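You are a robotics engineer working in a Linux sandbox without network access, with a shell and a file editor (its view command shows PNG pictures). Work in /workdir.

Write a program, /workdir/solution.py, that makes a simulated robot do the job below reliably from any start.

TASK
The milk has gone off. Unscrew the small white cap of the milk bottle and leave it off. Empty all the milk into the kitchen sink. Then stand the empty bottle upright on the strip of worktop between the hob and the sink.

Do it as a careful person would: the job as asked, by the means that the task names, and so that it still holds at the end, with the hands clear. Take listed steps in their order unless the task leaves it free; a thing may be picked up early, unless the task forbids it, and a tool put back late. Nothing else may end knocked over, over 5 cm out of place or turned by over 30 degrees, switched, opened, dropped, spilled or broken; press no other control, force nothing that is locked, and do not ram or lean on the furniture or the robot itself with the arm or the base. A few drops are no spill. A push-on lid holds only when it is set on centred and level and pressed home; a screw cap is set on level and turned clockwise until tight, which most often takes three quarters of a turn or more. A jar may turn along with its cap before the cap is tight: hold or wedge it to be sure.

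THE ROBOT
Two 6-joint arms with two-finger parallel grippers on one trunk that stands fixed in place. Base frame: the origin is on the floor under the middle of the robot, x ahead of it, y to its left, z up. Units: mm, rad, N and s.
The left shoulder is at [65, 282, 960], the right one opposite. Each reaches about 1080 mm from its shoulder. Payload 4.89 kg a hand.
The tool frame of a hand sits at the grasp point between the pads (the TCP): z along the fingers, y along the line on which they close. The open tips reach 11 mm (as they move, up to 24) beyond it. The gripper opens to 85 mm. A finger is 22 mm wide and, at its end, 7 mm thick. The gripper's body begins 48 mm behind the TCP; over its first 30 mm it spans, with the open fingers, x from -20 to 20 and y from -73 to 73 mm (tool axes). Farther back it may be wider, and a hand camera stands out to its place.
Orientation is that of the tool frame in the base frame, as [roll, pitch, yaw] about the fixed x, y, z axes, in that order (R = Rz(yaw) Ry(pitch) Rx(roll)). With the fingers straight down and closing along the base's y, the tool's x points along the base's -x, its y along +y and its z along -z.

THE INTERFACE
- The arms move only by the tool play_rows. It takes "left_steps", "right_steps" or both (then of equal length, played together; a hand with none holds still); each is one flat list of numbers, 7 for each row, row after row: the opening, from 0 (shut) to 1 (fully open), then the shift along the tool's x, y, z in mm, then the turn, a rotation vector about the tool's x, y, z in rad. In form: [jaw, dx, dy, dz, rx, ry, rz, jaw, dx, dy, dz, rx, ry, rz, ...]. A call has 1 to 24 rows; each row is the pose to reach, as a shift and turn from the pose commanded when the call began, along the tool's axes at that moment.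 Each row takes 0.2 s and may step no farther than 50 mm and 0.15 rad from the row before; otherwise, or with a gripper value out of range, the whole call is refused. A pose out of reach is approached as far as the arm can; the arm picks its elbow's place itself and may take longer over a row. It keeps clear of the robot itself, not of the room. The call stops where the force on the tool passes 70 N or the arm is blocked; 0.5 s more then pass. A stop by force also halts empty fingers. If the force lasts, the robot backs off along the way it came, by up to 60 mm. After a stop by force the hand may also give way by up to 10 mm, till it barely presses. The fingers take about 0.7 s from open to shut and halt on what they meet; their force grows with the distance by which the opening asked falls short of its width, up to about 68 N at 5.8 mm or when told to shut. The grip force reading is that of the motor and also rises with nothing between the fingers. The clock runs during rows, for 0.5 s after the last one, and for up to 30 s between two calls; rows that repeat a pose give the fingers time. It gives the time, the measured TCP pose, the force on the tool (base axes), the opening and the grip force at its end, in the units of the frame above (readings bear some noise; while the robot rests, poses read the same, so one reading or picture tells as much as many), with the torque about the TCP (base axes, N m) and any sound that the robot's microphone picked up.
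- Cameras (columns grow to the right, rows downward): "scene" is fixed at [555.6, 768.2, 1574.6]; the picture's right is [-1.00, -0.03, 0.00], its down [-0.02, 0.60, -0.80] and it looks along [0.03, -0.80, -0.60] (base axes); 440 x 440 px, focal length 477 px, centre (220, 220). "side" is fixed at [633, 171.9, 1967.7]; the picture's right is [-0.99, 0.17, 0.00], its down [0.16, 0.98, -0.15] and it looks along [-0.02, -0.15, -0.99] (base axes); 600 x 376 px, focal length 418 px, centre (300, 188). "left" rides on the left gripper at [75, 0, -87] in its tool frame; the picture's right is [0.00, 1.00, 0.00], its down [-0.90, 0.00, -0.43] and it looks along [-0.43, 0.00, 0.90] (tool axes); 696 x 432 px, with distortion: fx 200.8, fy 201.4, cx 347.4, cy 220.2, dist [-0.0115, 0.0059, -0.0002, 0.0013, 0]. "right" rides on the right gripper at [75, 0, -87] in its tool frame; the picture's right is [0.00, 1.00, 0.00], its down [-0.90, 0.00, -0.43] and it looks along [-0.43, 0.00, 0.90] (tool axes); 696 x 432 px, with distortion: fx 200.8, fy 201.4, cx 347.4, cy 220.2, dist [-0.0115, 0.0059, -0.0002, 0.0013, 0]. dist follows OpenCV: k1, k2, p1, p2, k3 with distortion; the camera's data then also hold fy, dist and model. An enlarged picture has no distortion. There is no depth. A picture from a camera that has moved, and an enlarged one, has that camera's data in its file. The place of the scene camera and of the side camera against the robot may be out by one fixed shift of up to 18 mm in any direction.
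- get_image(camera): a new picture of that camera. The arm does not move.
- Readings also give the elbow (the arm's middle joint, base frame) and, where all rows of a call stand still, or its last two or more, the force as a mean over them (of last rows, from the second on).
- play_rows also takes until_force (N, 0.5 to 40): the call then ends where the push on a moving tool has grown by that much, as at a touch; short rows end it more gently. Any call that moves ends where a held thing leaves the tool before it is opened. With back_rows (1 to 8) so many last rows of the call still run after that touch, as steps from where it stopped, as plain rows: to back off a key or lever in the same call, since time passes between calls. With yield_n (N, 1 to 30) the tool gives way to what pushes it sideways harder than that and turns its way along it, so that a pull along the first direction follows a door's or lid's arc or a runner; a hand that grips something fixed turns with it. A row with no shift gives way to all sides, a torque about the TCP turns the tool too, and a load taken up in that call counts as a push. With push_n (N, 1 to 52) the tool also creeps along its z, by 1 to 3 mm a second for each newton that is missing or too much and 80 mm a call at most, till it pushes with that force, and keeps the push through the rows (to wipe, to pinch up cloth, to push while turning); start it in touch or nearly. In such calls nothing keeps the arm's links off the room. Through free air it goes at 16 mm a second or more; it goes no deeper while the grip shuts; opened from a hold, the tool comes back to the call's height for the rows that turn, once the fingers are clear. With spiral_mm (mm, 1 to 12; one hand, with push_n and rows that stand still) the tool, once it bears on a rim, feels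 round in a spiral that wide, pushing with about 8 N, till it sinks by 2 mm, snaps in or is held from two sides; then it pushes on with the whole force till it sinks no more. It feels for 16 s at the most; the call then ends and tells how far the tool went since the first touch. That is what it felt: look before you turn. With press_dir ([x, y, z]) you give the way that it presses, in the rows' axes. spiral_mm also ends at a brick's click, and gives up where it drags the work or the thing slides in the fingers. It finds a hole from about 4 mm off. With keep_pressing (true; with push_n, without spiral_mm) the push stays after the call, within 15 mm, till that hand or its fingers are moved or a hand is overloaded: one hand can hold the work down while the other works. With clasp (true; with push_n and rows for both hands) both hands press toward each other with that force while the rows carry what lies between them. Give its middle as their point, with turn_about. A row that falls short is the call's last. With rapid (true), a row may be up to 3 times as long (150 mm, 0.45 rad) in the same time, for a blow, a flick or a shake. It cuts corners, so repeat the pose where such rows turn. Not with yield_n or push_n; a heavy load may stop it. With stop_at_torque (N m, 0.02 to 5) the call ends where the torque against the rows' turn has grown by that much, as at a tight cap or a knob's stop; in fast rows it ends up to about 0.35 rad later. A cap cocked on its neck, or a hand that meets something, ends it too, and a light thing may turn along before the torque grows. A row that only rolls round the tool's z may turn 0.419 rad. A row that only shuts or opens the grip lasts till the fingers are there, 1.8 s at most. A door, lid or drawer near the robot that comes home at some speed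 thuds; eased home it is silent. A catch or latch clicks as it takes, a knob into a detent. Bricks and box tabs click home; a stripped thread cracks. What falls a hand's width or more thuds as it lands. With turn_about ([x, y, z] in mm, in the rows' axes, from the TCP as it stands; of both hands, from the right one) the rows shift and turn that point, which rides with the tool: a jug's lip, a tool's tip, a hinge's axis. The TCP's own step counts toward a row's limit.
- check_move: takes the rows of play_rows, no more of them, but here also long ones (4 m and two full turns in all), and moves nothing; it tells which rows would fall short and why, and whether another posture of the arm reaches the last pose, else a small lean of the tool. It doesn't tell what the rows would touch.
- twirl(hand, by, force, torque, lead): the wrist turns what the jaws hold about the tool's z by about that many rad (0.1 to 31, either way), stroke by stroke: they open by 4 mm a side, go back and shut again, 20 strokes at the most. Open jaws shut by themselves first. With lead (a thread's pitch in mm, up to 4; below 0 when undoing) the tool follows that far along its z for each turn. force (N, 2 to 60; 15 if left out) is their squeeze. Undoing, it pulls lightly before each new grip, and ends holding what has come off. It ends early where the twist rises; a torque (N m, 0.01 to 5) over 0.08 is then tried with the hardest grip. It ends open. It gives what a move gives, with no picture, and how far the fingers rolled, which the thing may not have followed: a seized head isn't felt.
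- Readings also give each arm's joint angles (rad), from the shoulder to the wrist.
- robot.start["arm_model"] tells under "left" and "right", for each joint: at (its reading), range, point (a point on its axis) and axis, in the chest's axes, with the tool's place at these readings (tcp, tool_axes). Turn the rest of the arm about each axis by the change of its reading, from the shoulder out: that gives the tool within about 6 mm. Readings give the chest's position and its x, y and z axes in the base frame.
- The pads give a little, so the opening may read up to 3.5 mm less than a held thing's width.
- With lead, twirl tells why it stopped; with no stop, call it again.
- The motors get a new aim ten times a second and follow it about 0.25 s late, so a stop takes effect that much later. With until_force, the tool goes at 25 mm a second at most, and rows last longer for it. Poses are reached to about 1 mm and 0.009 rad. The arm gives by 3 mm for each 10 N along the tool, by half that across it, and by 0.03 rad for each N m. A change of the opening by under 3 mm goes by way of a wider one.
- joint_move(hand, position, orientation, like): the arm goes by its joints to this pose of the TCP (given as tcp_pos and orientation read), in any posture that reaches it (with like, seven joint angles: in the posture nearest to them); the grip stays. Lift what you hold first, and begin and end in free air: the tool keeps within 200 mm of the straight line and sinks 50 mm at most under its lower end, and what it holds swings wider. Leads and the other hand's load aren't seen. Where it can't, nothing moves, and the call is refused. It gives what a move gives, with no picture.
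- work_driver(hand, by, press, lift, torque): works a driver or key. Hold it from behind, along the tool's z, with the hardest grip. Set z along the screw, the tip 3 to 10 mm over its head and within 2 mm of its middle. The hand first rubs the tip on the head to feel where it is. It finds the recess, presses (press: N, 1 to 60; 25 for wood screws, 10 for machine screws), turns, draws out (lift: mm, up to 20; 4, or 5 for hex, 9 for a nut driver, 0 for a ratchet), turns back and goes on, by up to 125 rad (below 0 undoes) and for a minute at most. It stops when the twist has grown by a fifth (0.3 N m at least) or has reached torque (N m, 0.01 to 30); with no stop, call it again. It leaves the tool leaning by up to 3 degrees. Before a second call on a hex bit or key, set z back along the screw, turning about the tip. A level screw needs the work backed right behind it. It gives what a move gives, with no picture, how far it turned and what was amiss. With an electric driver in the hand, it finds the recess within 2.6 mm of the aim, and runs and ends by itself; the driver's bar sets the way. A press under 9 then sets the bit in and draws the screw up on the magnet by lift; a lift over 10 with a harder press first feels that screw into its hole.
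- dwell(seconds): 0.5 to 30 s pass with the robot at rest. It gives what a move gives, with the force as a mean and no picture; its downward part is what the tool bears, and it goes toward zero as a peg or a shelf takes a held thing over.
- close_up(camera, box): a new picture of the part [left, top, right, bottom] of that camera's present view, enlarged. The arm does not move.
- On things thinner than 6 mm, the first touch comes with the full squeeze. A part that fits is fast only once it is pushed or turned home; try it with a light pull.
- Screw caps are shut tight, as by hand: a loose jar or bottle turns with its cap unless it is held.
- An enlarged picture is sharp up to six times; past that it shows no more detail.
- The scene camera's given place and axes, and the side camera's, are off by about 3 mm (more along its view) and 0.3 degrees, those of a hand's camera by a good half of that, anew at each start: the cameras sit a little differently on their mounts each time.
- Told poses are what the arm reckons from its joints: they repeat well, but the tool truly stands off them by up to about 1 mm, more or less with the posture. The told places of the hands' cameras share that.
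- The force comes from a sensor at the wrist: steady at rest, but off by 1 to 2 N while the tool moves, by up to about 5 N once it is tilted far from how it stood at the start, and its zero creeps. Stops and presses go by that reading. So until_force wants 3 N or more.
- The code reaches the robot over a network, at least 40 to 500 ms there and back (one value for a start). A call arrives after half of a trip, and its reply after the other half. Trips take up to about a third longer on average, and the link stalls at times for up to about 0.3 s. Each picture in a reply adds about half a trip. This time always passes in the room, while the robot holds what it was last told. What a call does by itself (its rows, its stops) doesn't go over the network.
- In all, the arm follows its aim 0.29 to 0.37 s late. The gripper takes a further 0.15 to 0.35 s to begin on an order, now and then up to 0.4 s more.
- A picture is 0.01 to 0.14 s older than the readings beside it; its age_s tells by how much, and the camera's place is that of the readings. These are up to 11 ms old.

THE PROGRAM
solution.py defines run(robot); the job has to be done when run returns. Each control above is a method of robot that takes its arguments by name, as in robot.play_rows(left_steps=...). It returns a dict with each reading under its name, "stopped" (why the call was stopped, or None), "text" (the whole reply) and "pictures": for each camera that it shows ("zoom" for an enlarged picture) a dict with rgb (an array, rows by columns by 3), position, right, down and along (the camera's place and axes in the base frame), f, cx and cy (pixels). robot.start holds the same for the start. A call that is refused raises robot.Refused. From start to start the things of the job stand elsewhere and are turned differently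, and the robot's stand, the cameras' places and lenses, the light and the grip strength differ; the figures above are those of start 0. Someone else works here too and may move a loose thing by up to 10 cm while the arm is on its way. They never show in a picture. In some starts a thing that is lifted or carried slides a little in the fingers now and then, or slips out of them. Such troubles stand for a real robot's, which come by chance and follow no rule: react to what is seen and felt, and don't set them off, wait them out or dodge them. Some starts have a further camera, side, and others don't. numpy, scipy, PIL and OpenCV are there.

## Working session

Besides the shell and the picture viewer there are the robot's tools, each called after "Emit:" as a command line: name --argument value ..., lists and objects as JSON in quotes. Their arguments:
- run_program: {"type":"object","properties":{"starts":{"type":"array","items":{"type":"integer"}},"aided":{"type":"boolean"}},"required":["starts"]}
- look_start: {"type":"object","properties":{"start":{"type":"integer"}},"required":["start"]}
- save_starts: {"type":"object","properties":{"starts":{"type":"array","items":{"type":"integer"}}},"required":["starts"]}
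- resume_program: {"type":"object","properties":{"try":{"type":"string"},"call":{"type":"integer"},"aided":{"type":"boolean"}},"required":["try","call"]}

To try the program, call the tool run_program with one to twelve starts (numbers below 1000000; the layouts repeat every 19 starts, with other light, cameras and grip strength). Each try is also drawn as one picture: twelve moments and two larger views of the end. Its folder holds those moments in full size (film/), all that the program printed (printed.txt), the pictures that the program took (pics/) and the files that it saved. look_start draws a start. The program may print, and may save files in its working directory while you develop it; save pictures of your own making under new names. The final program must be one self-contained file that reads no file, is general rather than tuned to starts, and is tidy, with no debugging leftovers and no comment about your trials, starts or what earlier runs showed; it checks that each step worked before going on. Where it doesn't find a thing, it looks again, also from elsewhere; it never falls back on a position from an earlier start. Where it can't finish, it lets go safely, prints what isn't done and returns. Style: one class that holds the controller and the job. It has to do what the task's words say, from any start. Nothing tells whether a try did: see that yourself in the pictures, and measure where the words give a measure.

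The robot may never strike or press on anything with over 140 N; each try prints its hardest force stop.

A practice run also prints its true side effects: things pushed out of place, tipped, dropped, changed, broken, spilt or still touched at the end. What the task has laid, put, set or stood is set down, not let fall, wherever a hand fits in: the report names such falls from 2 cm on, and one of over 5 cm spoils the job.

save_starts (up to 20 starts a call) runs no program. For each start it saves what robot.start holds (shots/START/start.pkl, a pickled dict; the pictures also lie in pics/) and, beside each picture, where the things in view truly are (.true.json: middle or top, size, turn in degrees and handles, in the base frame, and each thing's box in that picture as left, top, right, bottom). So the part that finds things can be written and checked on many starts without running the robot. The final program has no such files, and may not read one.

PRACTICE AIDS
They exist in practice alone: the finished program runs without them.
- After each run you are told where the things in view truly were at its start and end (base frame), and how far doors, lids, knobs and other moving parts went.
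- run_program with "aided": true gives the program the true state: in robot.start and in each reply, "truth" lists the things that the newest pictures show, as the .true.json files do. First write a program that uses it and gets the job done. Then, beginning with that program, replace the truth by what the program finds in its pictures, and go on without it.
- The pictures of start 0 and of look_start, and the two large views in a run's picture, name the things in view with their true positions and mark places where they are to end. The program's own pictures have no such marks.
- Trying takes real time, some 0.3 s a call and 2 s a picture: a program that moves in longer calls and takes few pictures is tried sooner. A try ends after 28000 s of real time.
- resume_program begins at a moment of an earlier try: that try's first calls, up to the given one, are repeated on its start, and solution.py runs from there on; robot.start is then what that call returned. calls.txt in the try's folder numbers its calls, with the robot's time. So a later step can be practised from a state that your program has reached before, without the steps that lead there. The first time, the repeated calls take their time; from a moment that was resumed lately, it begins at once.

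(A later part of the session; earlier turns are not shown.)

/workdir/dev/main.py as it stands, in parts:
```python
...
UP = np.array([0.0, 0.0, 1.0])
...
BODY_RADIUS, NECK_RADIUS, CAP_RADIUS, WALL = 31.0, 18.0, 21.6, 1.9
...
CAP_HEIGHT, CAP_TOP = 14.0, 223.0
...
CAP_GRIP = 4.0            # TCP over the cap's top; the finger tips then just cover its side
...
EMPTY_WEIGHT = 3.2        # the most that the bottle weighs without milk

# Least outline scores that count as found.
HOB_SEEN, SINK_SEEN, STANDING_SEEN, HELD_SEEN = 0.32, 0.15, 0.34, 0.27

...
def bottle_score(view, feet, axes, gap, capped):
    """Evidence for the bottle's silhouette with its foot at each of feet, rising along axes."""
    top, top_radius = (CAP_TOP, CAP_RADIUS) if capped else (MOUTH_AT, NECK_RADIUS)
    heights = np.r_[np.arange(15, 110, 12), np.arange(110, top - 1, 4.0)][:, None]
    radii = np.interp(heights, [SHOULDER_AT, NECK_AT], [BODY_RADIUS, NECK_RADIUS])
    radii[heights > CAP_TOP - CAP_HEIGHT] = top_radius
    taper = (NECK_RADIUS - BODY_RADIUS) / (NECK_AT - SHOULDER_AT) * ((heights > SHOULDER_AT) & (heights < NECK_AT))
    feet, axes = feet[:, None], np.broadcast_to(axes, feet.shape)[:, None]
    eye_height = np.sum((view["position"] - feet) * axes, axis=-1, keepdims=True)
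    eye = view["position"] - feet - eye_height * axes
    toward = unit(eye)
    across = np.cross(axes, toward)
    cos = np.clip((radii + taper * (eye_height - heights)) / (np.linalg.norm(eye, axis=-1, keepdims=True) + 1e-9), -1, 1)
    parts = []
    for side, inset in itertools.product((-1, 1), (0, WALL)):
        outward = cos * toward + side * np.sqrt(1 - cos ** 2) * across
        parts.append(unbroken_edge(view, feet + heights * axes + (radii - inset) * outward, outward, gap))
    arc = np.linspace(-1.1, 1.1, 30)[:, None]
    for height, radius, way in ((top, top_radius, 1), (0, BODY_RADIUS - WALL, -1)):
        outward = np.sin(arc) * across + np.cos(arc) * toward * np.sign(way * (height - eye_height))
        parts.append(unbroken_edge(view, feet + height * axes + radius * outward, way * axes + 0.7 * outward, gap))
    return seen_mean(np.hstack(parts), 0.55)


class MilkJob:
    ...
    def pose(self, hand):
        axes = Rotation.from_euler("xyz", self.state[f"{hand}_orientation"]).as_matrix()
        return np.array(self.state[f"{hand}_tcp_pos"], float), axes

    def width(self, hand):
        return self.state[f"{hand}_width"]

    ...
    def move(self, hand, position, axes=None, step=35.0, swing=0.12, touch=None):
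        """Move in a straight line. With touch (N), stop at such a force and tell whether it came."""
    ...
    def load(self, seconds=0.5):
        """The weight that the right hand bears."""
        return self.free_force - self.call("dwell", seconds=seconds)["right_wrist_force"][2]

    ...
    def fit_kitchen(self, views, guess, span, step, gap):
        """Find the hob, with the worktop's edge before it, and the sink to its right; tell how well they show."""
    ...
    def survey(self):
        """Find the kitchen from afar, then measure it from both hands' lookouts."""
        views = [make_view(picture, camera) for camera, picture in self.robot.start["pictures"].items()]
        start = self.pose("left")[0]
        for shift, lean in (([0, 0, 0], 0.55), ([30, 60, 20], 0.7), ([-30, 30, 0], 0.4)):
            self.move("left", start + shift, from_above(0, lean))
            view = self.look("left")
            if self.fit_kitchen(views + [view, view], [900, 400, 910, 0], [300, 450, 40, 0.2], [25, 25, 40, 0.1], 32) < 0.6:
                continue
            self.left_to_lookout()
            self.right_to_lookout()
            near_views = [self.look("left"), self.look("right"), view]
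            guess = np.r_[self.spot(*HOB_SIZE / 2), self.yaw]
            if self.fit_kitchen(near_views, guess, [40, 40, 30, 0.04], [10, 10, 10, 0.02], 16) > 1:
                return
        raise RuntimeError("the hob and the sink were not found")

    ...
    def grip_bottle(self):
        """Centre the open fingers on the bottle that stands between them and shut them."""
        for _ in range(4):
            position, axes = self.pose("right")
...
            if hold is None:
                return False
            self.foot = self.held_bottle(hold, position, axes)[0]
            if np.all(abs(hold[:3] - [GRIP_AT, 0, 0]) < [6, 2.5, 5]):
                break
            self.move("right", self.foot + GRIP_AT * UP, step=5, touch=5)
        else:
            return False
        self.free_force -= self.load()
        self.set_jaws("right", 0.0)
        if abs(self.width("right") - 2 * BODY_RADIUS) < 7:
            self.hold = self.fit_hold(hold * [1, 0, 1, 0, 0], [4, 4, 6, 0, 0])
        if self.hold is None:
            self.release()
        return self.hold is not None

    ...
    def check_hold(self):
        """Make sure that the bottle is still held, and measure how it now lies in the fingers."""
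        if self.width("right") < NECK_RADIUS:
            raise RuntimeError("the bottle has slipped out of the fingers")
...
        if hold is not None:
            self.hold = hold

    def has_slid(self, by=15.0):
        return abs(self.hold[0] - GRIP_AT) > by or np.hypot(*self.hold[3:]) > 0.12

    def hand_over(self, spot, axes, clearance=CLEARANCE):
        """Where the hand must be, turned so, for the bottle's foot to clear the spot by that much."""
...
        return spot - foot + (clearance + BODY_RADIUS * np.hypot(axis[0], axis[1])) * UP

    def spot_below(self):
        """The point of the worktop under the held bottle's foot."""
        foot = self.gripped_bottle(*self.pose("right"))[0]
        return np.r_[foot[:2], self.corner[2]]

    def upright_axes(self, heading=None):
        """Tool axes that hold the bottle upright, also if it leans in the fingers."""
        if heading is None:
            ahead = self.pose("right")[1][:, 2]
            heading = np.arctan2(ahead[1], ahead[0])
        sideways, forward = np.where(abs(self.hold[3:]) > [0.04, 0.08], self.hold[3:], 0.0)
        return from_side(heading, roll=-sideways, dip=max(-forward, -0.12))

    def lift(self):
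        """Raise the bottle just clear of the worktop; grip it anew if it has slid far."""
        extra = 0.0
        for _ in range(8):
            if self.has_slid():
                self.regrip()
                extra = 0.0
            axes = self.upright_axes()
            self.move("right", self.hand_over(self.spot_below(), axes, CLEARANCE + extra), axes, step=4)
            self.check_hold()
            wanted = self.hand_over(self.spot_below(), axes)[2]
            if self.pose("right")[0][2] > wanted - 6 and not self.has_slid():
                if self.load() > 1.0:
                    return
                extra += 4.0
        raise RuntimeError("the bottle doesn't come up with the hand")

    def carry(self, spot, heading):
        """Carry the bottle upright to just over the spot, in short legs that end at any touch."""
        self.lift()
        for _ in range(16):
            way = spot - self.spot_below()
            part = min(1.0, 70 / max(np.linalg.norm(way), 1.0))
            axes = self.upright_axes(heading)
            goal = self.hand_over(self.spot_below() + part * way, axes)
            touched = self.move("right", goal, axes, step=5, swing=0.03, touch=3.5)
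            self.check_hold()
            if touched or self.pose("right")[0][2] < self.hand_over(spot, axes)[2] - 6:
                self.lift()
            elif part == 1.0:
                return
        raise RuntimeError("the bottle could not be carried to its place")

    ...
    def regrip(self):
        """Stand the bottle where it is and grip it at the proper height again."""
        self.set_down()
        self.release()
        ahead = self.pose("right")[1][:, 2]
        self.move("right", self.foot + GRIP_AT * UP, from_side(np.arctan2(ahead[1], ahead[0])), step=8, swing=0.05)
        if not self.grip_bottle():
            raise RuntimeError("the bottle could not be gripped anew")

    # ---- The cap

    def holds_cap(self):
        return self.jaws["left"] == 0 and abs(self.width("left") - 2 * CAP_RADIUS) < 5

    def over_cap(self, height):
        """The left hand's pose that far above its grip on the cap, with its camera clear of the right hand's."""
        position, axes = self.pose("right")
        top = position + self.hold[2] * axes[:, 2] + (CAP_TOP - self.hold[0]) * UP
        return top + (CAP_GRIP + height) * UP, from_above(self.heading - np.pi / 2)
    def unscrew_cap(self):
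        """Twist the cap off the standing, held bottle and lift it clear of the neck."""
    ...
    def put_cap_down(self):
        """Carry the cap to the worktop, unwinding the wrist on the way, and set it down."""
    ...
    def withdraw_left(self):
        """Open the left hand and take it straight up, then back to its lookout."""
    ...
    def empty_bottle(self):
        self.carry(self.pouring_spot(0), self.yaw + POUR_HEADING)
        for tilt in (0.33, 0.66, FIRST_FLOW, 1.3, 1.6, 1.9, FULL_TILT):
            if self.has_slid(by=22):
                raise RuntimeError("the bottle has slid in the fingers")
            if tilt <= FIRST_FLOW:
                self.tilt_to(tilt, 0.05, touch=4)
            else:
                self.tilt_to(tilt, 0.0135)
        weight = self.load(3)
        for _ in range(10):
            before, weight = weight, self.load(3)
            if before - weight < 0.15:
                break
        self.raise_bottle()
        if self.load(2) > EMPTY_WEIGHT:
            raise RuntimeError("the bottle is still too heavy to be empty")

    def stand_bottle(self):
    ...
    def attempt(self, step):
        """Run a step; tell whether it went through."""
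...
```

```bash
cd /workdir/dev && python - <<'EOF'
s=open('main.py').read()
def rep(old,new,n=1):
    global s
    assert s.count(old)==n,(old,s.count(old))
    s=s.replace(old,new)
rep('''        """Make sure that the bottle is still held, and measure how it now lies in the fingers."""
''','''        """Make sure that the bottle is still held and measure how it lies in the fingers; tell if it was seen."""
''')
rep('''        if hold is not None:
            self.hold = hold

''','''        if hold is not None:
            self.hold = hold
        return hold is not None

''')
rep('''            self.check_hold()
            wanted = self.hand_over(self.spot_below(), axes)[2]
            if self.pose("right")[0][2] > wanted - 6 and not self.has_slid():
                if self.load() > 1.0:
''','''            seen = self.check_hold()
            if self.hangs_clear() and not self.has_slid():
                if seen or self.load() > 1.0:
''')
rep('''            if touched or self.pose("right")[0][2] < self.hand_over(spot, axes)[2] - 6:
''','''            if touched or not self.hangs_clear():
''')
rep('''    def upright_axes(self, heading=None):
''','''    def hangs_clear(self):
        position, axes = self.pose("right")
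        return position[2] > self.hand_over(self.corner, axes)[2] - 6

    def upright_axes(self, heading=None):
''')
rep('''        self.free_force -= self.load()
''','''        self.free_force -= self.load(2)
''')
rep('''        if self.load(2) > EMPTY_WEIGHT:
''','''        if self.load(2) > EMPTY_WEIGHT and self.weigh_afresh() > EMPTY_WEIGHT:
''')
rep('''    # ---- The cap
''','''    def weigh_afresh(self):
        """The bottle's weight against a new zero, since the sensor's creeps."""
        self.regrip()
        self.lift()
        return self.load(2)

    # ---- The cap
''')
open('main.py','w').write(s)
EOF
python -m pyflakes main.py 2>/dev/null; awk 'length>120{print FILENAME": "FNR": "length}' main.py; sed -n 325,690p main.py
```

```text
main.py: 156: 121
main.py: 279: 124
            if foot is not None:
                return foot
        raise RuntimeError("the bottle is not to be seen standing on the worktop")

    def held_bottle(self, holds, position, axes):
        """Feet and axes of the bottle for the given holds of a hand at this pose."""
        heights, offsets, leans = np.split(holds, [1, 3], axis=-1)
        axis = unit(axes[:, 0] + leans @ axes[:, 1:].T)
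        return position + offsets @ axes[:, 1:].T - heights * axis, axis

    def gripped_bottle(self, position, axes):
        """Foot and axis of the gripped bottle, which the shut fingers centre between them."""
        return self.held_bottle(self.hold * [1, 0, 1, 1, 1], position, axes)

    def fit_hold(self, expected, *spans):
        """How the bottle lies between the right fingers, or None if the hand's camera doesn't show it."""
        view = self.look("right")
        pose = self.pose("right")

        def score(holds, gap):
            change = np.minimum(abs(holds - expected) @ [0.002, 0.0, 0.002, 0.3, 0.3], 0.06)
            return bottle_score(view, *self.held_bottle(holds, *pose), gap, self.capped) - change

        fits = [best_fit(score, expected, span, [4, 1, 2, 0.02, 0.04], 1, 1) for span in spans]
        hold, found = max(fits, key=lambda fit: fit[1])
        return hold if found > HELD_SEEN else None

    def back_off(self, distance):
        """Draw the right hand straight back till it is that far from where the bottle stood."""
        position, axes = self.pose("right")
        ahead = unit(axes[:, 2] * [1, 1, 0])
        way = distance - (self.foot - position) @ ahead
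        if way > 5:
            self.move("right", position - way * ahead, step=20)

    def approach_bottle(self):
        """Close in on the bottle, looking after every step; False if it is lost or has come too near."""
        axes = from_side(self.heading)
        for distance in (230, 160, 105, 62, 62, 62):
            self.move("right", self.foot + GRIP_AT * UP - distance * axes[:, 2], axes, step=25)
            before, foot = self.foot, self.fit_standing(self.look("right"), self.foot, 130)
            if foot is None:
                return False
            self.foot = foot
            if distance < 70 and np.linalg.norm(foot - before) < 8:
                return not self.move("right", foot + GRIP_AT * UP, axes, step=5, touch=5)
            if (foot - self.pose("right")[0]) @ axes[:, 2] < 50:
                return False
        return False

    def grip_bottle(self):
        """Centre the open fingers on the bottle that stands between them and shut them."""
        for _ in range(4):
            position, axes = self.pose("right")
            hold = self.fit_hold(np.array([position[2] - self.foot[2], 0, 0, 0, 0]), [8, 12, 30, 0, 0])
            if hold is None:
                return False
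            self.foot = self.held_bottle(hold, position, axes)[0]
            if np.all(abs(hold[:3] - [GRIP_AT, 0, 0]) < [6, 2.5, 5]):
                break
            self.move("right", self.foot + GRIP_AT * UP, step=5, touch=5)
        else:
            return False
        self.free_force -= self.load(2)
        self.set_jaws("right", 0.0)
        if abs(self.width("right") - 2 * BODY_RADIUS) < 7:
            self.hold = self.fit_hold(hold * [1, 0, 1, 0, 0], [4, 4, 6, 0, 0])
        if self.hold is None:
            self.release()
        return self.hold is not None

    def take_bottle(self):
        for _ in range(6):
            if self.foot is not None:
                self.back_off(240)
            self.foot = self.find_bottle()
            if self.approach_bottle() and self.grip_bottle():
                return
        raise RuntimeError("the bottle could not be gripped")

    # ---- Carrying the bottle

    def check_hold(self):
        """Make sure that the bottle is still held and measure how it lies in the fingers; tell if it was seen."""
        if self.width("right") < NECK_RADIUS:
            raise RuntimeError("the bottle has slipped out of the fingers")
        hold = self.fit_hold(self.hold, [48, 1, 8, 0, 0.36], [48, 1, 4, 0.24, 0.04])
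        if hold is not None:
            self.hold = hold
        return hold is not None

    def has_slid(self, by=15.0):
        return abs(self.hold[0] - GRIP_AT) > by or np.hypot(*self.hold[3:]) > 0.12

    def hand_over(self, spot, axes, clearance=CLEARANCE):
        """Where the hand must be, turned so, for the bottle's foot to clear the spot by that much."""
        foot, axis = self.gripped_bottle(np.zeros(3), axes)
        return spot - foot + (clearance + BODY_RADIUS * np.hypot(axis[0], axis[1])) * UP

    def spot_below(self):
        """The point of the worktop under the held bottle's foot."""
        foot = self.gripped_bottle(*self.pose("right"))[0]
        return np.r_[foot[:2], self.corner[2]]

    def hangs_clear(self):
        position, axes = self.pose("right")
        return position[2] > self.hand_over(self.corner, axes)[2] - 6

    def upright_axes(self, heading=None):
        """Tool axes that hold the bottle upright, also if it leans in the fingers."""
        if heading is None:
            ahead = self.pose("right")[1][:, 2]
            heading = np.arctan2(ahead[1], ahead[0])
        sideways, forward = np.where(abs(self.hold[3:]) > [0.04, 0.08], self.hold[3:], 0.0)
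        return from_side(heading, roll=-sideways, dip=max(-forward, -0.12))

    def lift(self):
        """Raise the bottle just clear of the worktop; grip it anew if it has slid far."""
        extra = 0.0
        for _ in range(8):
            if self.has_slid():
                self.regrip()
                extra = 0.0
            axes = self.upright_axes()
            self.move("right", self.hand_over(self.spot_below(), axes, CLEARANCE + extra), axes, step=4)
            seen = self.check_hold()
            if self.hangs_clear() and not self.has_slid():
                if seen or self.load() > 1.0:
                    return
                extra += 4.0
        raise RuntimeError("the bottle doesn't come up with the hand")

    def carry(self, spot, heading):
        """Carry the bottle upright to just over the spot, in short legs that end at any touch."""
        self.lift()
        for _ in range(16):
            way = spot - self.spot_below()
            part = min(1.0, 70 / max(np.linalg.norm(way), 1.0))
            axes = self.upright_axes(heading)
            goal = self.hand_over(self.spot_below() + part * way, axes)
            touched = self.move("right", goal, axes, step=5, swing=0.03, touch=3.5)
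            self.check_hold()
            if touched or not self.hangs_clear():
                self.lift()
            elif part == 1.0:
                return
        raise RuntimeError("the bottle could not be carried to its place")

    def set_down(self):
        """Lower the upright bottle till the worktop bears it."""
        spot, axes = self.spot_below(), self.upright_axes()
        if np.linalg.norm(axes[2] - self.pose("right")[1][2]) > 0.03:
            self.move("right", self.hand_over(spot, axes), axes, step=5, swing=0.04)
        if self.move("right", self.hand_over(spot, axes, -12), axes, step=1.5, touch=3.5):
            for _ in range(30):
                if self.load() < 0.9:
                    self.foot = self.spot_below()
                    return
                self.move("right", self.pose("right")[0] - UP)
        raise RuntimeError("the bottle doesn't meet the worktop")

    def release(self):
        self.set_jaws("right", 0.8)
        self.set_jaws("right", 1.0)
        self.hold = None

    def regrip(self):
        """Stand the bottle where it is and grip it at the proper height again."""
        self.set_down()
        self.release()
        ahead = self.pose("right")[1][:, 2]
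        self.move("right", self.foot + GRIP_AT * UP, from_side(np.arctan2(ahead[1], ahead[0])), step=8, swing=0.05)
        if not self.grip_bottle():
            raise RuntimeError("the bottle could not be gripped anew")

    def weigh_afresh(self):
        """The bottle's weight against a new zero, since the sensor's creeps."""
        self.regrip()
        self.lift()
        return self.load(2)

    # ---- The cap

    def holds_cap(self):
        return self.jaws["left"] == 0 and abs(self.width("left") - 2 * CAP_RADIUS) < 5

    def over_cap(self, height):
        """The left hand's pose that far above its grip on the cap, with its camera clear of the right hand's."""
        position, axes = self.pose("right")
        top = position + self.hold[2] * axes[:, 2] + (CAP_TOP - self.hold[0]) * UP
        return top + (CAP_GRIP + height) * UP, from_above(self.heading - np.pi / 2)

    def unscrew_cap(self):
        """Twist the cap off the standing, held bottle and lift it clear of the neck."""
        crowded = np.linalg.norm(self.spot_below() - self.cap_spot()) < 135
        if crowded or not self.in_reach("left", self.over_cap(40), self.over_cap(0)):
            self.carry(self.strip_spot(back=40), self.heading)
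        self.set_down()
        self.set_jaws("left", 1.0)
        self.move("left", *self.over_cap(40))
        if self.move("left", *self.over_cap(0), step=5, touch=6):
            raise RuntimeError("the left fingers met the bottle's top")
        self.set_jaws("left", 0.0)
        if abs(self.width("left") - 2 * NECK_RADIUS + 1) < 3:
            self.capped = False
            return
        if not self.holds_cap():
            raise RuntimeError("the left fingers missed the cap")
        for _ in range(3):
            reply = self.call("twirl", hand="left", by=-20, force=40, torque=2, lead=-3)
            if "come off" in reply["text"]:
                break
            self.call("twirl", hand="left", by=1, force=40, torque=0.3, lead=3)    # a turn back frees a cocked cap
        else:
            raise RuntimeError("the cap doesn't come off")
        if self.move("left", self.pose("left")[0] + 22 * UP, step=4, touch=8) or not self.holds_cap():
            raise RuntimeError("the cap doesn't come up with the hand")
        self.capped = False

    def put_cap_down(self):
        """Carry the cap to the worktop, unwinding the wrist on the way, and set it down."""
        position, axes = self.pose("left")
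        spot = self.cap_spot()
        wound = self.state["left_joint angles"][6]
        for part in (0.5, 1.0):
            self.move("left", position + part * (spot - position) * [1, 1, 0], axes @ turn(z=part * wound), step=20)
        self.move("left", spot + (CAP_HEIGHT + CAP_GRIP + 20) * UP, step=25)
        if not self.holds_cap():
            raise RuntimeError("the cap has slipped out of the fingers")
        self.move("left", spot + (CAP_HEIGHT + CAP_GRIP - 10) * UP, step=2, touch=4)

    def withdraw_left(self):
        """Open the left hand and take it straight up, then back to its lookout."""
        if self.jaws["left"] == 0:
            self.set_jaws("left", 0.75)
        position, axes = self.pose("left")
        position[2] = max(position[2], self.corner[2] + CAP_TOP + 40)
        self.move("left", position)
        wound = self.state["left_joint angles"][6]
        if abs(wound) > 1.5:
            self.move("left", position, axes @ turn(z=wound / 2))
        self.jaws["left"] = 1.0
        self.left_to_lookout()

    # ---- The job

    def remove_cap(self):
        self.unscrew_cap()
        if self.holds_cap():
            self.put_cap_down()
        self.withdraw_left()

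    def pouring_spot(self, tilt):
        """Where the foot is at this tilt: on the worktop's side of the rim, with the mouth well over the bowl."""
        toward = level(POUR_HEADING - np.pi / 2)
        advance = 50 * np.clip(tilt / FIRST_FLOW, 0, 1)
        back = self.bowl[0] - 20 - (MOUTH_AT + 50) * toward[0]
        left = -self.strip_width() + BODY_RADIUS + 10
        return self.spot(*([back, left, 0] + advance * toward))

    def tilt_to(self, tilt, swing, touch=None):
        """Roll the bottle about its foot, which stays low over the worktop and the sink's rim."""
        for attempt in range(4):
            axes = from_side(self.yaw + POUR_HEADING, roll=tilt - self.hold[3])
            position = self.hand_over(self.pouring_spot(tilt), axes, CLEARANCE + 5 * attempt)
            position[2] = max(position[2], self.corner[2] + 105)
            touched = self.move("right", position, axes, step=8, swing=swing, touch=touch)
            if touched:
                self.move("right", self.pose("right")[0] + CLEARANCE * UP, step=4)
            self.check_hold()
            if not touched:
                return
        raise RuntimeError("the bottle meets something as it tilts")

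    def tilt(self):
        axes = self.pose("right")[1]
        return np.arctan2(-axes[2, 1], axes[2, 0]) + self.hold[3]

    def raise_bottle(self):
        for tilt in (1.5, FIRST_FLOW, 0.66, 0.33, 0.0):
            if tilt < self.tilt() - 0.05:
                self.tilt_to(tilt, 0.06, touch=3.5 if tilt < FIRST_FLOW else None)

    def empty_bottle(self):
        self.carry(self.pouring_spot(0), self.yaw + POUR_HEADING)
        for tilt in (0.33, 0.66, FIRST_FLOW, 1.3, 1.6, 1.9, FULL_TILT):
            if self.has_slid(by=22):
                raise RuntimeError("the bottle has slid in the fingers")
            if tilt <= FIRST_FLOW:
                self.tilt_to(tilt, 0.05, touch=4)
            else:
                self.tilt_to(tilt, 0.0135)
        weight = self.load(3)
        for _ in range(10):
            before, weight = weight, self.load(3)
            if before - weight < 0.15:
                break
        self.raise_bottle()
        if self.load(2) > EMPTY_WEIGHT and self.weigh_afresh() > EMPTY_WEIGHT:
            raise RuntimeError("the bottle is still too heavy to be empty")

    def stand_bottle(self):
        goal = self.strip_spot()
        self.carry(goal, self.heading)
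        self.set_down()
        self.release()
        self.back_off(170)
        foot = self.fit_standing(self.look("right"), goal, 130)
        if foot is None or abs(self.in_kitchen(foot)[1] / self.strip_width() + 0.5) > 0.25:
            raise RuntimeError("the bottle doesn't stand on the strip")

    def recover(self):
        """After a mishap, bring both hands to a state from which a step can begin."""
        if self.holds_cap() and not self.capped:
            self.put_cap_down()
        self.withdraw_left()
        if self.hold is not None and self.width("right") < NECK_RADIUS:
            self.foot = self.spot_below()
            self.release()
        if self.hold is not None:
            self.raise_bottle()

    def let_go(self):
        """Stand a bottle that is still held on the worktop and take the hands away."""
        self.recover()
        if self.hold is not None:
            self.set_down()
            self.release()
            self.back_off(170)

    def attempt(self, step):
        """Run a step; tell whether it went through."""
        try:
            step()
        except (RuntimeError, self.robot.Refused) as trouble:
            print(f"Trouble: {trouble}")
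            return False
        return True

    def persist(self, step):
        """Do a step with the bottle in hand, recovering and trying again if it fails."""
        for _ in range(4):
            if (self.hold is not None or self.attempt(self.take_bottle)) and self.attempt(step):
                return True
            self.attempt(self.recover)
        return False

    def run(self):
        steps = [("take the cap off", self.remove_cap),
                 ("empty the milk into the sink", self.empty_bottle),
                 ("stand the bottle between hob and sink", self.stand_bottle)]
        if self.attempt(self.survey):
            while steps and self.persist(steps[0][1]):
                steps.pop(0)
            if steps:
                self.attempt(self.let_go)
        print("Not done: " + "; ".join(name for name, _ in steps) if steps else "Done.")


def run(robot):
    MilkJob(robot).run()
```

```bash
cd /workdir/dev && python - <<'EOF'
s=open('main.py').read()
def rep(old,new,n=1):
    global s
    assert s.count(old)==n,(old,s.count(old))
    s=s.replace(old,new)
rep('''    cos = np.clip((radii + taper * (eye_height - heights)) / (np.linalg.norm(eye, axis=-1, keepdims=True) + 1e-9), -1, 1)
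''','''    distance = np.linalg.norm(eye, axis=-1, keepdims=True) + 1e-9
    cos = np.clip((radii + taper * (eye_height - heights)) / distance, -1, 1)
''')
rep('''            if self.fit_kitchen(views + [view, view], [900, 400, 910, 0], [300, 450, 40, 0.2], [25, 25, 40, 0.1], 32) < 0.6:
''','''            if self.fit_kitchen(views + [view, view], SEARCH_MIDDLE, SEARCH_SPAN, [25, 25, 40, 0.1], 32) < 0.6:
''')
rep('''# Least outline scores that count as found.
''','''# The part of the room that is searched for the hob (x, y, z, yaw), and the least scores that count as found.
SEARCH_MIDDLE, SEARCH_SPAN = [900, 400, 910, 0], [300, 450, 40, 0.2]
''')
rep('''        if abs(self.width("left") - 2 * NECK_RADIUS + 1) < 3:
''','''        if abs(self.width("left") - 2 * NECK_RADIUS + 1) < 3:    # the bare neck: the cap is off already
''')
rep('''        self.move("left", spot + (CAP_HEIGHT + CAP_GRIP - 10) * UP, step=2, touch=4)
''','''        if not self.move("left", spot, step=2, touch=4):
            raise RuntimeError("the cap doesn't meet the worktop")
''')
rep('''        if self.holds_cap() and not self.capped:
            self.put_cap_down()
''','''        if self.holds_cap() and not self.capped:
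            self.attempt(self.put_cap_down)
''')
# group the methods by subject
rep('''    # ---- The job

    def remove_cap(self):
        self.unscrew_cap()
        if self.holds_cap():
            self.put_cap_down()
        self.withdraw_left()

''','''    def remove_cap(self):
        self.unscrew_cap()
        if self.holds_cap():
            self.put_cap_down()
        self.withdraw_left()

    # ---- Pouring and standing the bottle

''')
rep('''    def recover(self):
''','''    # ---- The job

    def recover(self):
''')
rep('''    def empty_bottle(self):
''','''    def empty_bottle(self):
        """Tip the bottle slowly over the bowl, wait till it gets no lighter, raise it and weigh it."""
''')
rep('''    def stand_bottle(self):
''','''    def stand_bottle(self):
        """Set the bottle on the strip, take the hand away and look that it stands there."""
''')
open('main.py','w').write(s)
EOF
awk 'length>120{print FILENAME": "FNR": "length}' main.py; python -c "import main"; cp main.py ../solution.py; wc -l ../solution.py; grep -n "truth\|open(\|pickle" ../solution.py
```

```text
692 ../solution.py
```

Emit:
run_program --starts '[200,201,202,203,204,205,206,207,208,209]'

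```text
start 200: the program ran to its end; ended at 206 s after 82 calls; force stops 0; side effects: none; picture: runs/017_start200/film.png
truly, at the start (base frame, mm): milk bottle middle [674.0, 327.0, 1020.0], turned -112.0 degrees; sink bowl middle [837.0, -90.0, 752.0], turned -90.0 degrees; worktop by the hob top [730.0, 300.0, 910.0], turned -90.0 degrees; milk bottle cap middle [674.0, 327.0, 1126.0], turned -112.0 degrees; back hob knob middle [660.0, 495.0, 920.0], turned to 240.0 degrees (shut 240.0, open 0.0); oven cloth middle [771.0, 692.0, 1165.0], its own corners [[690.0, 691.0, 1111.0], [835.0, 686.0, 1103.0], [845.0, 700.0, 1118.0], [706.0, 693.0, 1108.0]], 12% lying open; front hob knob middle [660.0, 595.0, 920.0], turned to 240.0 degrees (shut 240.0, open 0.0)
truly, at the end (base frame, mm): milk bottle middle [707.0, 290.0, 1020.0], turned -112.0 degrees; sink bowl middle [837.0, -90.0, 752.0], turned -90.0 degrees; worktop by the hob top [730.0, 300.0, 910.0], turned -90.0 degrees; milk bottle cap middle [572.0, 492.0, 917.0], turned 114.0 degrees; back hob knob middle [660.0, 495.0, 920.0], turned to 240.0 degrees (shut 240.0, open 0.0); serving spoon middle [999.0, 155.0, 1031.0], turned -90.0 degrees; program dial middle [544.0, 517.0, 762.0], turned to 0.0 degrees (shut 0.0, open 315.0); skimmer middle [1026.0, 187.0, 1038.0], turned -69.0 degrees; garlic bulb middle [1017.0, 266.0, 934.0], turned -90.0 degrees; front hob knob middle [660.0, 595.0, 920.0], turned to 240.0 degrees (shut 240.0, open 0.0); utensil holder middle [1038.0, 155.0, 980.0], turned -90.0 degrees
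truly, parts that move: back hob knob turns from 240 (shut) to 0 (open) degrees: 240 at the start, 240 to 240 on the way, 240 at the end; front hob knob turns from 240 (shut) to 0 (open) degrees: 240 at the start, 240 to 240 on the way, 240 at the end; fan slider slides from 0 (shut) to 36 (open) mm: 0 at the start, 0 to 0 on the way, 0 at the end; program dial turns from 0 (shut) to 315 (open) degrees: 0 at the start, 0 to 0 on the way, 0 at the end; oven door turns from 0 (shut) to 88 (open) degrees: -0 at the start, -0 to -0 on the way, -0 at the end; kitchen tap spout turns from 0 (shut) to 60 (open) degrees: 0 at the start, 0 to 0 on the way, 0 at the end; kitchen tap lever turns from 0 (shut) to 40 (open) degrees: 0 at the start, 0 to 0 on the way, 0 at the end
Done.

start 201: the program ran to its end; ended at 217 s after 84 calls; force stops 0; side effects: none; picture: runs/017_start201/film.png
truly, at the start (base frame, mm): milk bottle middle [733.0, 265.0, 1020.0], turned 50.0 degrees; sink bowl middle [886.0, -190.0, 752.0], turned -90.0 degrees; worktop by the hob top [780.0, 200.0, 910.0], turned -90.0 degrees; milk bottle cap middle [733.0, 265.0, 1126.0], turned 50.0 degrees
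truly, at the end (base frame, mm): milk bottle middle [762.0, 190.0, 1020.0], turned 41.0 degrees; sink bowl middle [886.0, -190.0, 752.0], turned -90.0 degrees; worktop by the hob top [780.0, 200.0, 910.0], turned -90.0 degrees; milk bottle cap middle [624.0, 392.0, 917.0], turned -80.0 degrees; back hob knob middle [710.0, 395.0, 920.0], turned to 240.0 degrees (shut 240.0, open 0.0); serving spoon middle [1049.0, 55.0, 1031.0], turned -90.0 degrees; program dial middle [594.0, 417.0, 762.0], turned to 0.0 degrees (shut 0.0, open 315.0); front hob knob middle [710.0, 495.0, 920.0], turned to 240.0 degrees (shut 240.0, open 0.0); skimmer middle [1076.0, 86.0, 1038.0], turned -70.0 degrees
truly, parts that move: back hob knob turns from 240 (shut) to 0 (open) degrees: 240 at the start, 240 to 240 on the way, 240 at the end; fan slider slides from 0 (shut) to 36 (open) mm: 0 at the start, 0 to 0 on the way, 0 at the end; washer start button slides from 0 (shut) to 2 (open) mm: -0 at the start, -0 to -0 on the way, -0 at the end; program dial turns from 0 (shut) to 315 (open) degrees: 0 at the start, 0 to 0 on the way, 0 at the end; front hob knob turns from 240 (shut) to 0 (open) degrees: 240 at the start, 240 to 240 on the way, 240 at the end; washer power button slides from 0 (shut) to 2 (open) mm: -0 at the start, -0 to -0 on the way, -0 at the end; oven door turns from 0 (shut) to 88 (open) degrees: -0 at the start, -0 to -0 on the way, -0 at the end; kitchen tap spout turns from 0 (shut) to 60 (open) degrees: 0 at the start, 0 to 0 on the way, 0 at the end
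Done.

start 202: the program ran to its end; ended at 213 s after 82 calls; force stops 0; side effects: none; picture: runs/017_start202/film.png
truly, at the start (base frame, mm): milk bottle middle [701.0, 228.0, 1020.0], turned 33.0 degrees; sink bowl middle [886.0, -190.0, 752.0], turned -90.0 degrees; worktop by the hob top [780.0, 200.0, 910.0], turned -90.0 degrees; milk bottle cap middle [701.0, 228.0, 1126.0], turned 33.0 degrees
truly, at the end (base frame, mm): milk bottle middle [758.0, 199.0, 1020.0], turned 33.0 degrees; sink bowl middle [886.0, -190.0, 752.0], turned -90.0 degrees; worktop by the hob top [780.0, 200.0, 910.0], turned -90.0 degrees; milk bottle cap middle [623.0, 397.0, 917.0], turned -105.0 degrees; back hob knob middle [710.0, 395.0, 920.0], turned to 240.0 degrees (shut 240.0, open 0.0); serving spoon middle [1049.0, 55.0, 1031.0], turned -90.0 degrees; program dial middle [594.0, 417.0, 762.0], turned to 0.0 degrees (shut 0.0, open 315.0); front hob knob middle [710.0, 495.0, 920.0], turned to 240.0 degrees (shut 240.0, open 0.0); skimmer middle [1076.0, 86.0, 1038.0], turned -70.0 degrees
truly, parts that move: back hob knob turns from 240 (shut) to 0 (open) degrees: 240 at the start, 240 to 240 on the way, 240 at the end; fan slider slides from 0 (shut) to 36 (open) mm: 0 at the start, 0 to 0 on the way, 0 at the end; program dial turns from 0 (shut) to 315 (open) degrees: 0 at the start, 0 to 0 on the way, 0 at the end; washer start button slides from 0 (shut) to 2 (open) mm: -0 at the start, -0 to -0 on the way, -0 at the end; washer power button slides from 0 (shut) to 2 (open) mm: -0 at the start, -0 to -0 on the way, -0 at the end; front hob knob turns from 240 (shut) to 0 (open) degrees: 240 at the start, 240 to 240 on the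 way, 240 at the end; oven door turns from 0 (shut) to 88 (open) degrees: -0 at the start, -0 to -0 on the way, -0 at the end; kitchen tap spout turns from 0 (shut) to 60 (open) degrees: 0 at the start, 0 to 0 on the way, 0 at the end
Done.

start 203: the program ran to its end; ended at 253 s after 97 calls; force stops 0; side effects: none; picture: runs/017_start203/film.png
truly, at the start (base frame, mm): milk bottle middle [730.0, 216.0, 1020.0], turned 51.0 degrees; sink bowl middle [887.0, -190.0, 752.0], turned -90.0 degrees; worktop by the hob top [780.0, 200.0, 910.0], turned -90.0 degrees
truly, at the end (base frame, mm): milk bottle middle [755.0, 188.0, 1020.0], turned 41.0 degrees; sink bowl middle [887.0, -190.0, 752.0], turned -90.0 degrees; worktop by the hob top [780.0, 200.0, 910.0], turned -90.0 degrees; milk bottle cap middle [617.0, 392.0, 917.0], turned -85.0 degrees; back hob knob middle [710.0, 395.0, 920.0], turned to 240.0 degrees (shut 240.0, open 0.0); serving spoon middle [1049.0, 55.0, 1031.0], turned -90.0 degrees; front hob knob middle [710.0, 495.0, 920.0], turned to 240.0 degrees (shut 240.0, open 0.0); skimmer middle [1076.0, 87.0, 1038.0], turned -69.0 degrees
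truly, parts that move: back hob knob turns from 240 (shut) to 0 (open) degrees: 240 at the start, 240 to 240 on the way, 240 at the end; fan slider slides from 0 (shut) to 36 (open) mm: 0 at the start, 0 to 0 on the way, 0 at the end; washer start button slides from 0 (shut) to 2 (open) mm: -0 at the start, -0 to -0 on the way, -0 at the end; washer power button slides from 0 (shut) to 2 (open) mm: -0 at the start, -0 to -0 on the way, -0 at the end; program dial turns from 0 (shut) to 315 (open) degrees: 0 at the start, 0 to 0 on the way, 0 at the end; front hob knob turns from 240 (shut) to 0 (open) degrees: 240 at the start, 240 to 240 on the way, 240 at the end; oven door turns from 0 (shut) to 88 (open) degrees: -0 at the start, -0 to -0 on the way, -0 at the end; kitchen tap spout turns from 0 (shut) to 60 (open) degrees: 0 at the start, 0 to 0 on the way, 0 at the end
Done.

start 204: the program ran to its end; ended at 200 s after 83 calls; force stops 0; side effects: none; picture: runs/017_start204/film.png
truly, at the start (base frame, mm): milk bottle middle [729.0, 253.0, 1020.0], turned 139.0 degrees; sink bowl middle [887.0, -140.0, 752.0], turned -90.0 degrees; worktop by the hob top [780.0, 250.0, 910.0], turned -90.0 degrees; milk bottle cap middle [729.0, 253.0, 1126.0], turned 139.0 degrees
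truly, at the end (base frame, mm): milk bottle middle [758.0, 240.0, 1020.0], turned 139.0 degrees; sink bowl middle [887.0, -140.0, 752.0], turned -90.0 degrees; worktop by the hob top [780.0, 250.0, 910.0], turned -90.0 degrees; milk bottle cap middle [620.0, 442.0, 917.0], turned 3.0 degrees; back hob knob middle [710.0, 445.0, 920.0], turned to 240.0 degrees (shut 240.0, open 0.0); serving spoon middle [1049.0, 105.0, 1031.0], turned -90.0 degrees; program dial middle [594.0, 467.0, 762.0], turned to 0.0 degrees (shut 0.0, open 315.0); front hob knob middle [710.0, 545.0, 920.0], turned to 240.0 degrees (shut 240.0, open 0.0); skimmer middle [1076.0, 137.0, 1038.0], turned -69.0 degrees; garlic bulb middle [1067.0, 216.0, 934.0], turned -90.0 degrees
truly, parts that move: back hob knob turns from 240 (shut) to 0 (open) degrees: 240 at the start, 240 to 240 on the way, 240 at the end; fan slider slides from 0 (shut) to 36 (open) mm: 0 at the start, 0 to 0 on the way, 0 at the end; program dial turns from 0 (shut) to 315 (open) degrees: 0 at the start, 0 to 0 on the way, 0 at the end; washer start button slides from 0 (shut) to 2 (open) mm: -0 at the start, -0 to -0 on the way, -0 at the end; washer power button slides from 0 (shut) to 2 (open) mm: -0 at the start, -0 to -0 on the way, -0 at the end; front hob knob turns from 240 (shut) to 0 (open) degrees: 240 at the start, 240 to 240 on the way, 240 at the end; oven door turns from 0 (shut) to 88 (open) degrees: -0 at the start, -0 to -0 on the way, -0 at the end; kitchen tap spout turns from 0 (shut) to 60 (open) degrees: 0 at the start, 0 to 0 on the way, 0 at the end
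Done.

start 205: the program ran to its end; ended at 217 s after 81 calls; force stops 0; side effects: none; picture: runs/017_start205/film.png
truly, at the start (base frame, mm): milk bottle middle [737.0, 222.0, 1020.0], turned 161.0 degrees; sink bowl middle [887.0, -90.0, 752.0], turned -90.0 degrees; worktop by the hob top [780.0, 300.0, 910.0], turned -90.0 degrees; milk bottle cap middle [737.0, 222.0, 1126.0], turned 161.0 degrees
truly, at the end (base frame, mm): milk bottle middle [756.0, 286.0, 1020.0], turned 160.0 degrees; sink bowl middle [887.0, -90.0, 752.0], turned -90.0 degrees; worktop by the hob top [780.0, 300.0, 910.0], turned -90.0 degrees; milk bottle cap middle [619.0, 485.0, 917.0], turned 20.0 degrees; back hob knob middle [710.0, 495.0, 920.0], turned to 240.0 degrees (shut 240.0, open 0.0); serving spoon middle [1049.0, 155.0, 1031.0], turned -90.0 degrees; skimmer middle [1076.0, 187.0, 1038.0], turned -69.0 degrees; front hob knob middle [710.0, 595.0, 920.0], turned to 240.0 degrees (shut 240.0, open 0.0); garlic bulb middle [1067.0, 266.0, 934.0], turned -90.0 degrees
truly, parts that move: back hob knob turns from 240 (shut) to 0 (open) degrees: 240 at the start, 240 to 240 on the way, 240 at the end; fan slider slides from 0 (shut) to 36 (open) mm: 0 at the start, 0 to 0 on the way, 0 at the end; front hob knob turns from 240 (shut) to 0 (open) degrees: 240 at the start, 240 to 240 on the way, 240 at the end; oven door turns from 0 (shut) to 88 (open) degrees: -0 at the start, -0 to -0 on the way, -0 at the end; kitchen tap spout turns from 0 (shut) to 60 (open) degrees: 0 at the start, 0 to 0 on the way, 0 at the end; kitchen tap lever turns from 0 (shut) to 40 (open) degrees: 0 at the start, 0 to 0 on the way, 0 at the end
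Done.

start 206: the program ran to its end; ended at 249 s after 108 calls; force stops 0; side effects: none; picture: runs/017_start206/film.png
truly, at the start (base frame, mm): milk bottle middle [764.0, 152.0, 1020.0], turned -69.0 degrees; sink bowl middle [936.0, -190.0, 752.0], turned -90.0 degrees; worktop by the hob top [830.0, 200.0, 910.0], turned -90.0 degrees; milk bottle cap middle [764.0, 152.0, 1126.0], turned -69.0 degrees
truly, at the end (base frame, mm): milk bottle middle [808.0, 184.0, 1020.0], turned -69.0 degrees; sink bowl middle [936.0, -190.0, 752.0], turned -90.0 degrees; worktop by the hob top [830.0, 200.0, 910.0], turned -90.0 degrees; milk bottle cap middle [674.0, 388.0, 917.0], turned 148.0 degrees; back hob knob middle [760.0, 395.0, 920.0], turned to 240.0 degrees (shut 240.0, open 0.0); serving spoon middle [1099.0, 55.0, 1031.0], turned -90.0 degrees; front hob knob middle [760.0, 495.0, 920.0], turned to 240.0 degrees (shut 240.0, open 0.0); skimmer middle [1126.0, 86.0, 1038.0], turned -70.0 degrees
truly, parts that move: back hob knob turns from 240 (shut) to 0 (open) degrees: 240 at the start, 240 to 240 on the way, 240 at the end; fan slider slides from 0 (shut) to 36 (open) mm: 0 at the start, 0 to 0 on the way, 0 at the end; washer start button slides from 0 (shut) to 2 (open) mm: -0 at the start, -0 to -0 on the way, -0 at the end; program dial turns from 0 (shut) to 315 (open) degrees: 0 at the start, 0 to 0 on the way, 0 at the end; front hob knob turns from 240 (shut) to 0 (open) degrees: 240 at the start, 240 to 240 on the way, 240 at the end; oven door turns from 0 (shut) to 88 (open) degrees: -0 at the start, -0 to -0 on the way, -0 at the end; kitchen tap spout turns from 0 (shut) to 60 (open) degrees: 0 at the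 start, 0 to 0 on the way, 0 at the end; kitchen tap lever turns from 0 (shut) to 40 (open) degrees: 0 at the start, 0 to 0 on the way, 0 at the end
Done.

start 207: the program ran to its end; ended at 236 s after 81 calls; force stops 0; side effects: none; picture: runs/017_start207/film.png
truly, at the start (base frame, mm): milk bottle middle [677.0, 212.0, 1020.0], turned -103.0 degrees; sink bowl middle [836.0, -140.0, 752.0], turned -90.0 degrees; worktop by the hob top [730.0, 250.0, 910.0], turned -90.0 degrees; milk bottle cap middle [677.0, 212.0, 1126.0], turned -103.0 degrees; back hob knob middle [660.0, 445.0, 920.0], turned to 240.0 degrees (shut 240.0, open 0.0)
truly, at the end (base frame, mm): milk bottle middle [706.0, 233.0, 1020.0], turned -98.0 degrees; sink bowl middle [836.0, -140.0, 752.0], turned -90.0 degrees; worktop by the hob top [730.0, 250.0, 910.0], turned -90.0 degrees; milk bottle cap middle [570.0, 438.0, 917.0], turned 115.0 degrees; back hob knob middle [660.0, 445.0, 920.0], turned to 240.0 degrees (shut 240.0, open 0.0); serving spoon middle [999.0, 105.0, 1031.0], turned -90.0 degrees; skimmer middle [1026.0, 136.0, 1038.0], turned -70.0 degrees; front hob knob middle [660.0, 545.0, 920.0], turned to 240.0 degrees (shut 240.0, open 0.0)
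truly, parts that move: back hob knob turns from 240 (shut) to 0 (open) degrees: 240 at the start, 240 to 240 on the way, 240 at the end; fan slider slides from 0 (shut) to 36 (open) mm: 0 at the start, 0 to 0 on the way, 0 at the end; washer start button slides from 0 (shut) to 2 (open) mm: -0 at the start, -0 to -0 on the way, -0 at the end; program dial turns from 0 (shut) to 315 (open) degrees: 0 at the start, 0 to 0 on the way, 0 at the end; front hob knob turns from 240 (shut) to 0 (open) degrees: 240 at the start, 240 to 240 on the way, 240 at the end; oven door turns from 0 (shut) to 88 (open) degrees: -0 at the start, -0 to -0 on the way, -0 at the end; kitchen tap spout turns from 0 (shut) to 60 (open) degrees: 0 at the start, 0 to 0 on the way, 0 at the end; kitchen tap lever turns from 0 (shut) to 40 (open) degrees: 0 at the start, 0 to 0 on the way, 0 at the end
Done.

start 208: the program ran to its end; ended at 210 s after 82 calls; force stops 0; side effects: none; picture: runs/017_start208/film.png
truly, at the start (base frame, mm): milk bottle middle [732.0, 229.0, 1020.0], turned -81.0 degrees; sink bowl middle [886.0, -190.0, 752.0], turned -90.0 degrees; worktop by the hob top [780.0, 200.0, 910.0], turned -90.0 degrees; milk bottle cap middle [732.0, 229.0, 1126.0], turned -81.0 degrees
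truly, at the end (base frame, mm): milk bottle middle [757.0, 188.0, 1020.0], turned -71.0 degrees; sink bowl middle [886.0, -190.0, 752.0], turned -90.0 degrees; worktop by the hob top [780.0, 200.0, 910.0], turned -90.0 degrees; milk bottle cap middle [621.0, 396.0, 917.0], turned 149.0 degrees; back hob knob middle [710.0, 395.0, 920.0], turned to 240.0 degrees (shut 240.0, open 0.0); serving spoon middle [1049.0, 55.0, 1031.0], turned -90.0 degrees; program dial middle [594.0, 417.0, 762.0], turned to 0.0 degrees (shut 0.0, open 315.0); front hob knob middle [710.0, 495.0, 920.0], turned to 240.0 degrees (shut 240.0, open 0.0)
truly, parts that move: back hob knob turns from 240 (shut) to 0 (open) degrees: 240 at the start, 240 to 240 on the way, 240 at the end; fan slider slides from 0 (shut) to 36 (open) mm: 0 at the start, 0 to 0 on the way, 0 at the end; program dial turns from 0 (shut) to 315 (open) degrees: 0 at the start, 0 to 0 on the way, 0 at the end; front hob knob turns from 240 (shut) to 0 (open) degrees: 240 at the start, 240 to 240 on the way, 240 at the end; washer start button slides from 0 (shut) to 2 (open) mm: -0 at the start, -0 to -0 on the way, -0 at the end; washer power button slides from 0 (shut) to 2 (open) mm: -0 at the start, -0 to -0 on the way, -0 at the end; oven door turns from 0 (shut) to 88 (open) degrees: -0 at the start, -0 to -0 on the way, -0 at the end; kitchen tap spout turns from 0 (shut) to 60 (open) degrees: 0 at the start, 0 to 0 on the way, 0 at the end
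Done.

start 209: the program ran to its end; ended at 212 s after 83 calls; force stops 0; side effects: none; picture: runs/017_start209/film.png
truly, at the start (base frame, mm): milk bottle middle [677.0, 290.0, 1020.0], turned -26.0 degrees; sink bowl middle [836.0, -140.0, 752.0], turned -90.0 degrees; worktop by the hob top [730.0, 250.0, 910.0], turned -90.0 degrees; milk bottle cap middle [677.0, 290.0, 1126.0], turned -26.0 degrees
truly, at the end (base frame, mm): milk bottle middle [704.0, 229.0, 1020.0], turned -27.0 degrees; sink bowl middle [836.0, -140.0, 752.0], turned -90.0 degrees; worktop by the hob top [730.0, 250.0, 910.0], turned -90.0 degrees; milk bottle cap middle [571.0, 436.0, 917.0], turned -162.0 degrees; back hob knob middle [660.0, 445.0, 920.0], turned to 240.0 degrees (shut 240.0, open 0.0); serving spoon middle [999.0, 105.0, 1031.0], turned -90.0 degrees; program dial middle [544.0, 467.0, 762.0], turned to 0.0 degrees (shut 0.0, open 315.0); skimmer middle [1026.0, 136.0, 1038.0], turned -70.0 degrees; front hob knob middle [660.0, 545.0, 920.0], turned to 240.0 degrees (shut 240.0, open 0.0); garlic bulb middle [1017.0, 215.0, 934.0], turned -90.0 degrees
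truly, parts that move: back hob knob turns from 240 (shut) to 0 (open) degrees: 240 at the start, 240 to 240 on the way, 240 at the end; fan slider slides from 0 (shut) to 36 (open) mm: 0 at the start, 0 to 0 on the way, 0 at the end; program dial turns from 0 (shut) to 315 (open) degrees: 0 at the start, 0 to 0 on the way, 0 at the end; front hob knob turns from 240 (shut) to 0 (open) degrees: 240 at the start, 240 to 240 on the way, 240 at the end; washer power button slides from 0 (shut) to 2 (open) mm: -0 at the start, -0 to -0 on the way, -0 at the end; oven door turns from 0 (shut) to 88 (open) degrees: -0 at the start, -0 to -0 on the way, -0 at the end; kitchen tap spout turns from 0 (shut) to 60 (open) degrees: 0 at the start, 0 to 0 on the way, 0 at the end; kitchen tap lever turns from 0 (shut) to 40 (open) degrees: 0 at the start, 0 to 0 on the way, 0 at the end
Done.
```

```bash
cd /workdir && ls runs/017_start203/film runs/017_start203/pics | head -90 | tr '\n' ' '; cat runs/017_start203/printed.txt
```

```text
runs/017_start203/film: 00_0s.png 01_19s.png 02_31s.png 03_47s.png 04_77s.png 05_96s.png 06_109s.png 07_140s.png 08_160s.png 09_194s.png 10_220s.png 11_253s.png  runs/017_start203/pics: 000_left.json 000_left.png 000_right.json 000_right.png 000_scene.json 000_scene.png 000_side.json 000_side.png 002_left.json 002_left.png 006_left.json 006_left.png 007_right.json 007_right.png 010_right.json 010_right.png 012_right.json 012_right.png 015_right.json 015_right.png 017_right.json 017_right.png 019_right.json 019_right.png 022_right.json 022_right.png 026_right.json 026_right.png 052_right.json 052_right.png 062_right.json 062_right.png 064_right.json 064_right.png 068_right.json 068_right.png 070_right.json 070_right.png 073_right.json 073_right.png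 075_right.json 075_right.png 078_right.json 078_right.png 080_right.json 080_right.png 083_right.json 083_right.png 086_right.json 086_right.png 088_right.json 088_right.png 091_right.json 091_right.png 094_right.json 094_right.png 099_right.json 099_right.png 101_right.json 101_right.png 104_right.json 104_right.png 106_right.json 106_right.png 108_right.json 108_right.png 112_right.json 112_right.png 115_right.json 115_right.png 117_right.json 117_right.png 124_right.json 124_right.png Done.
```

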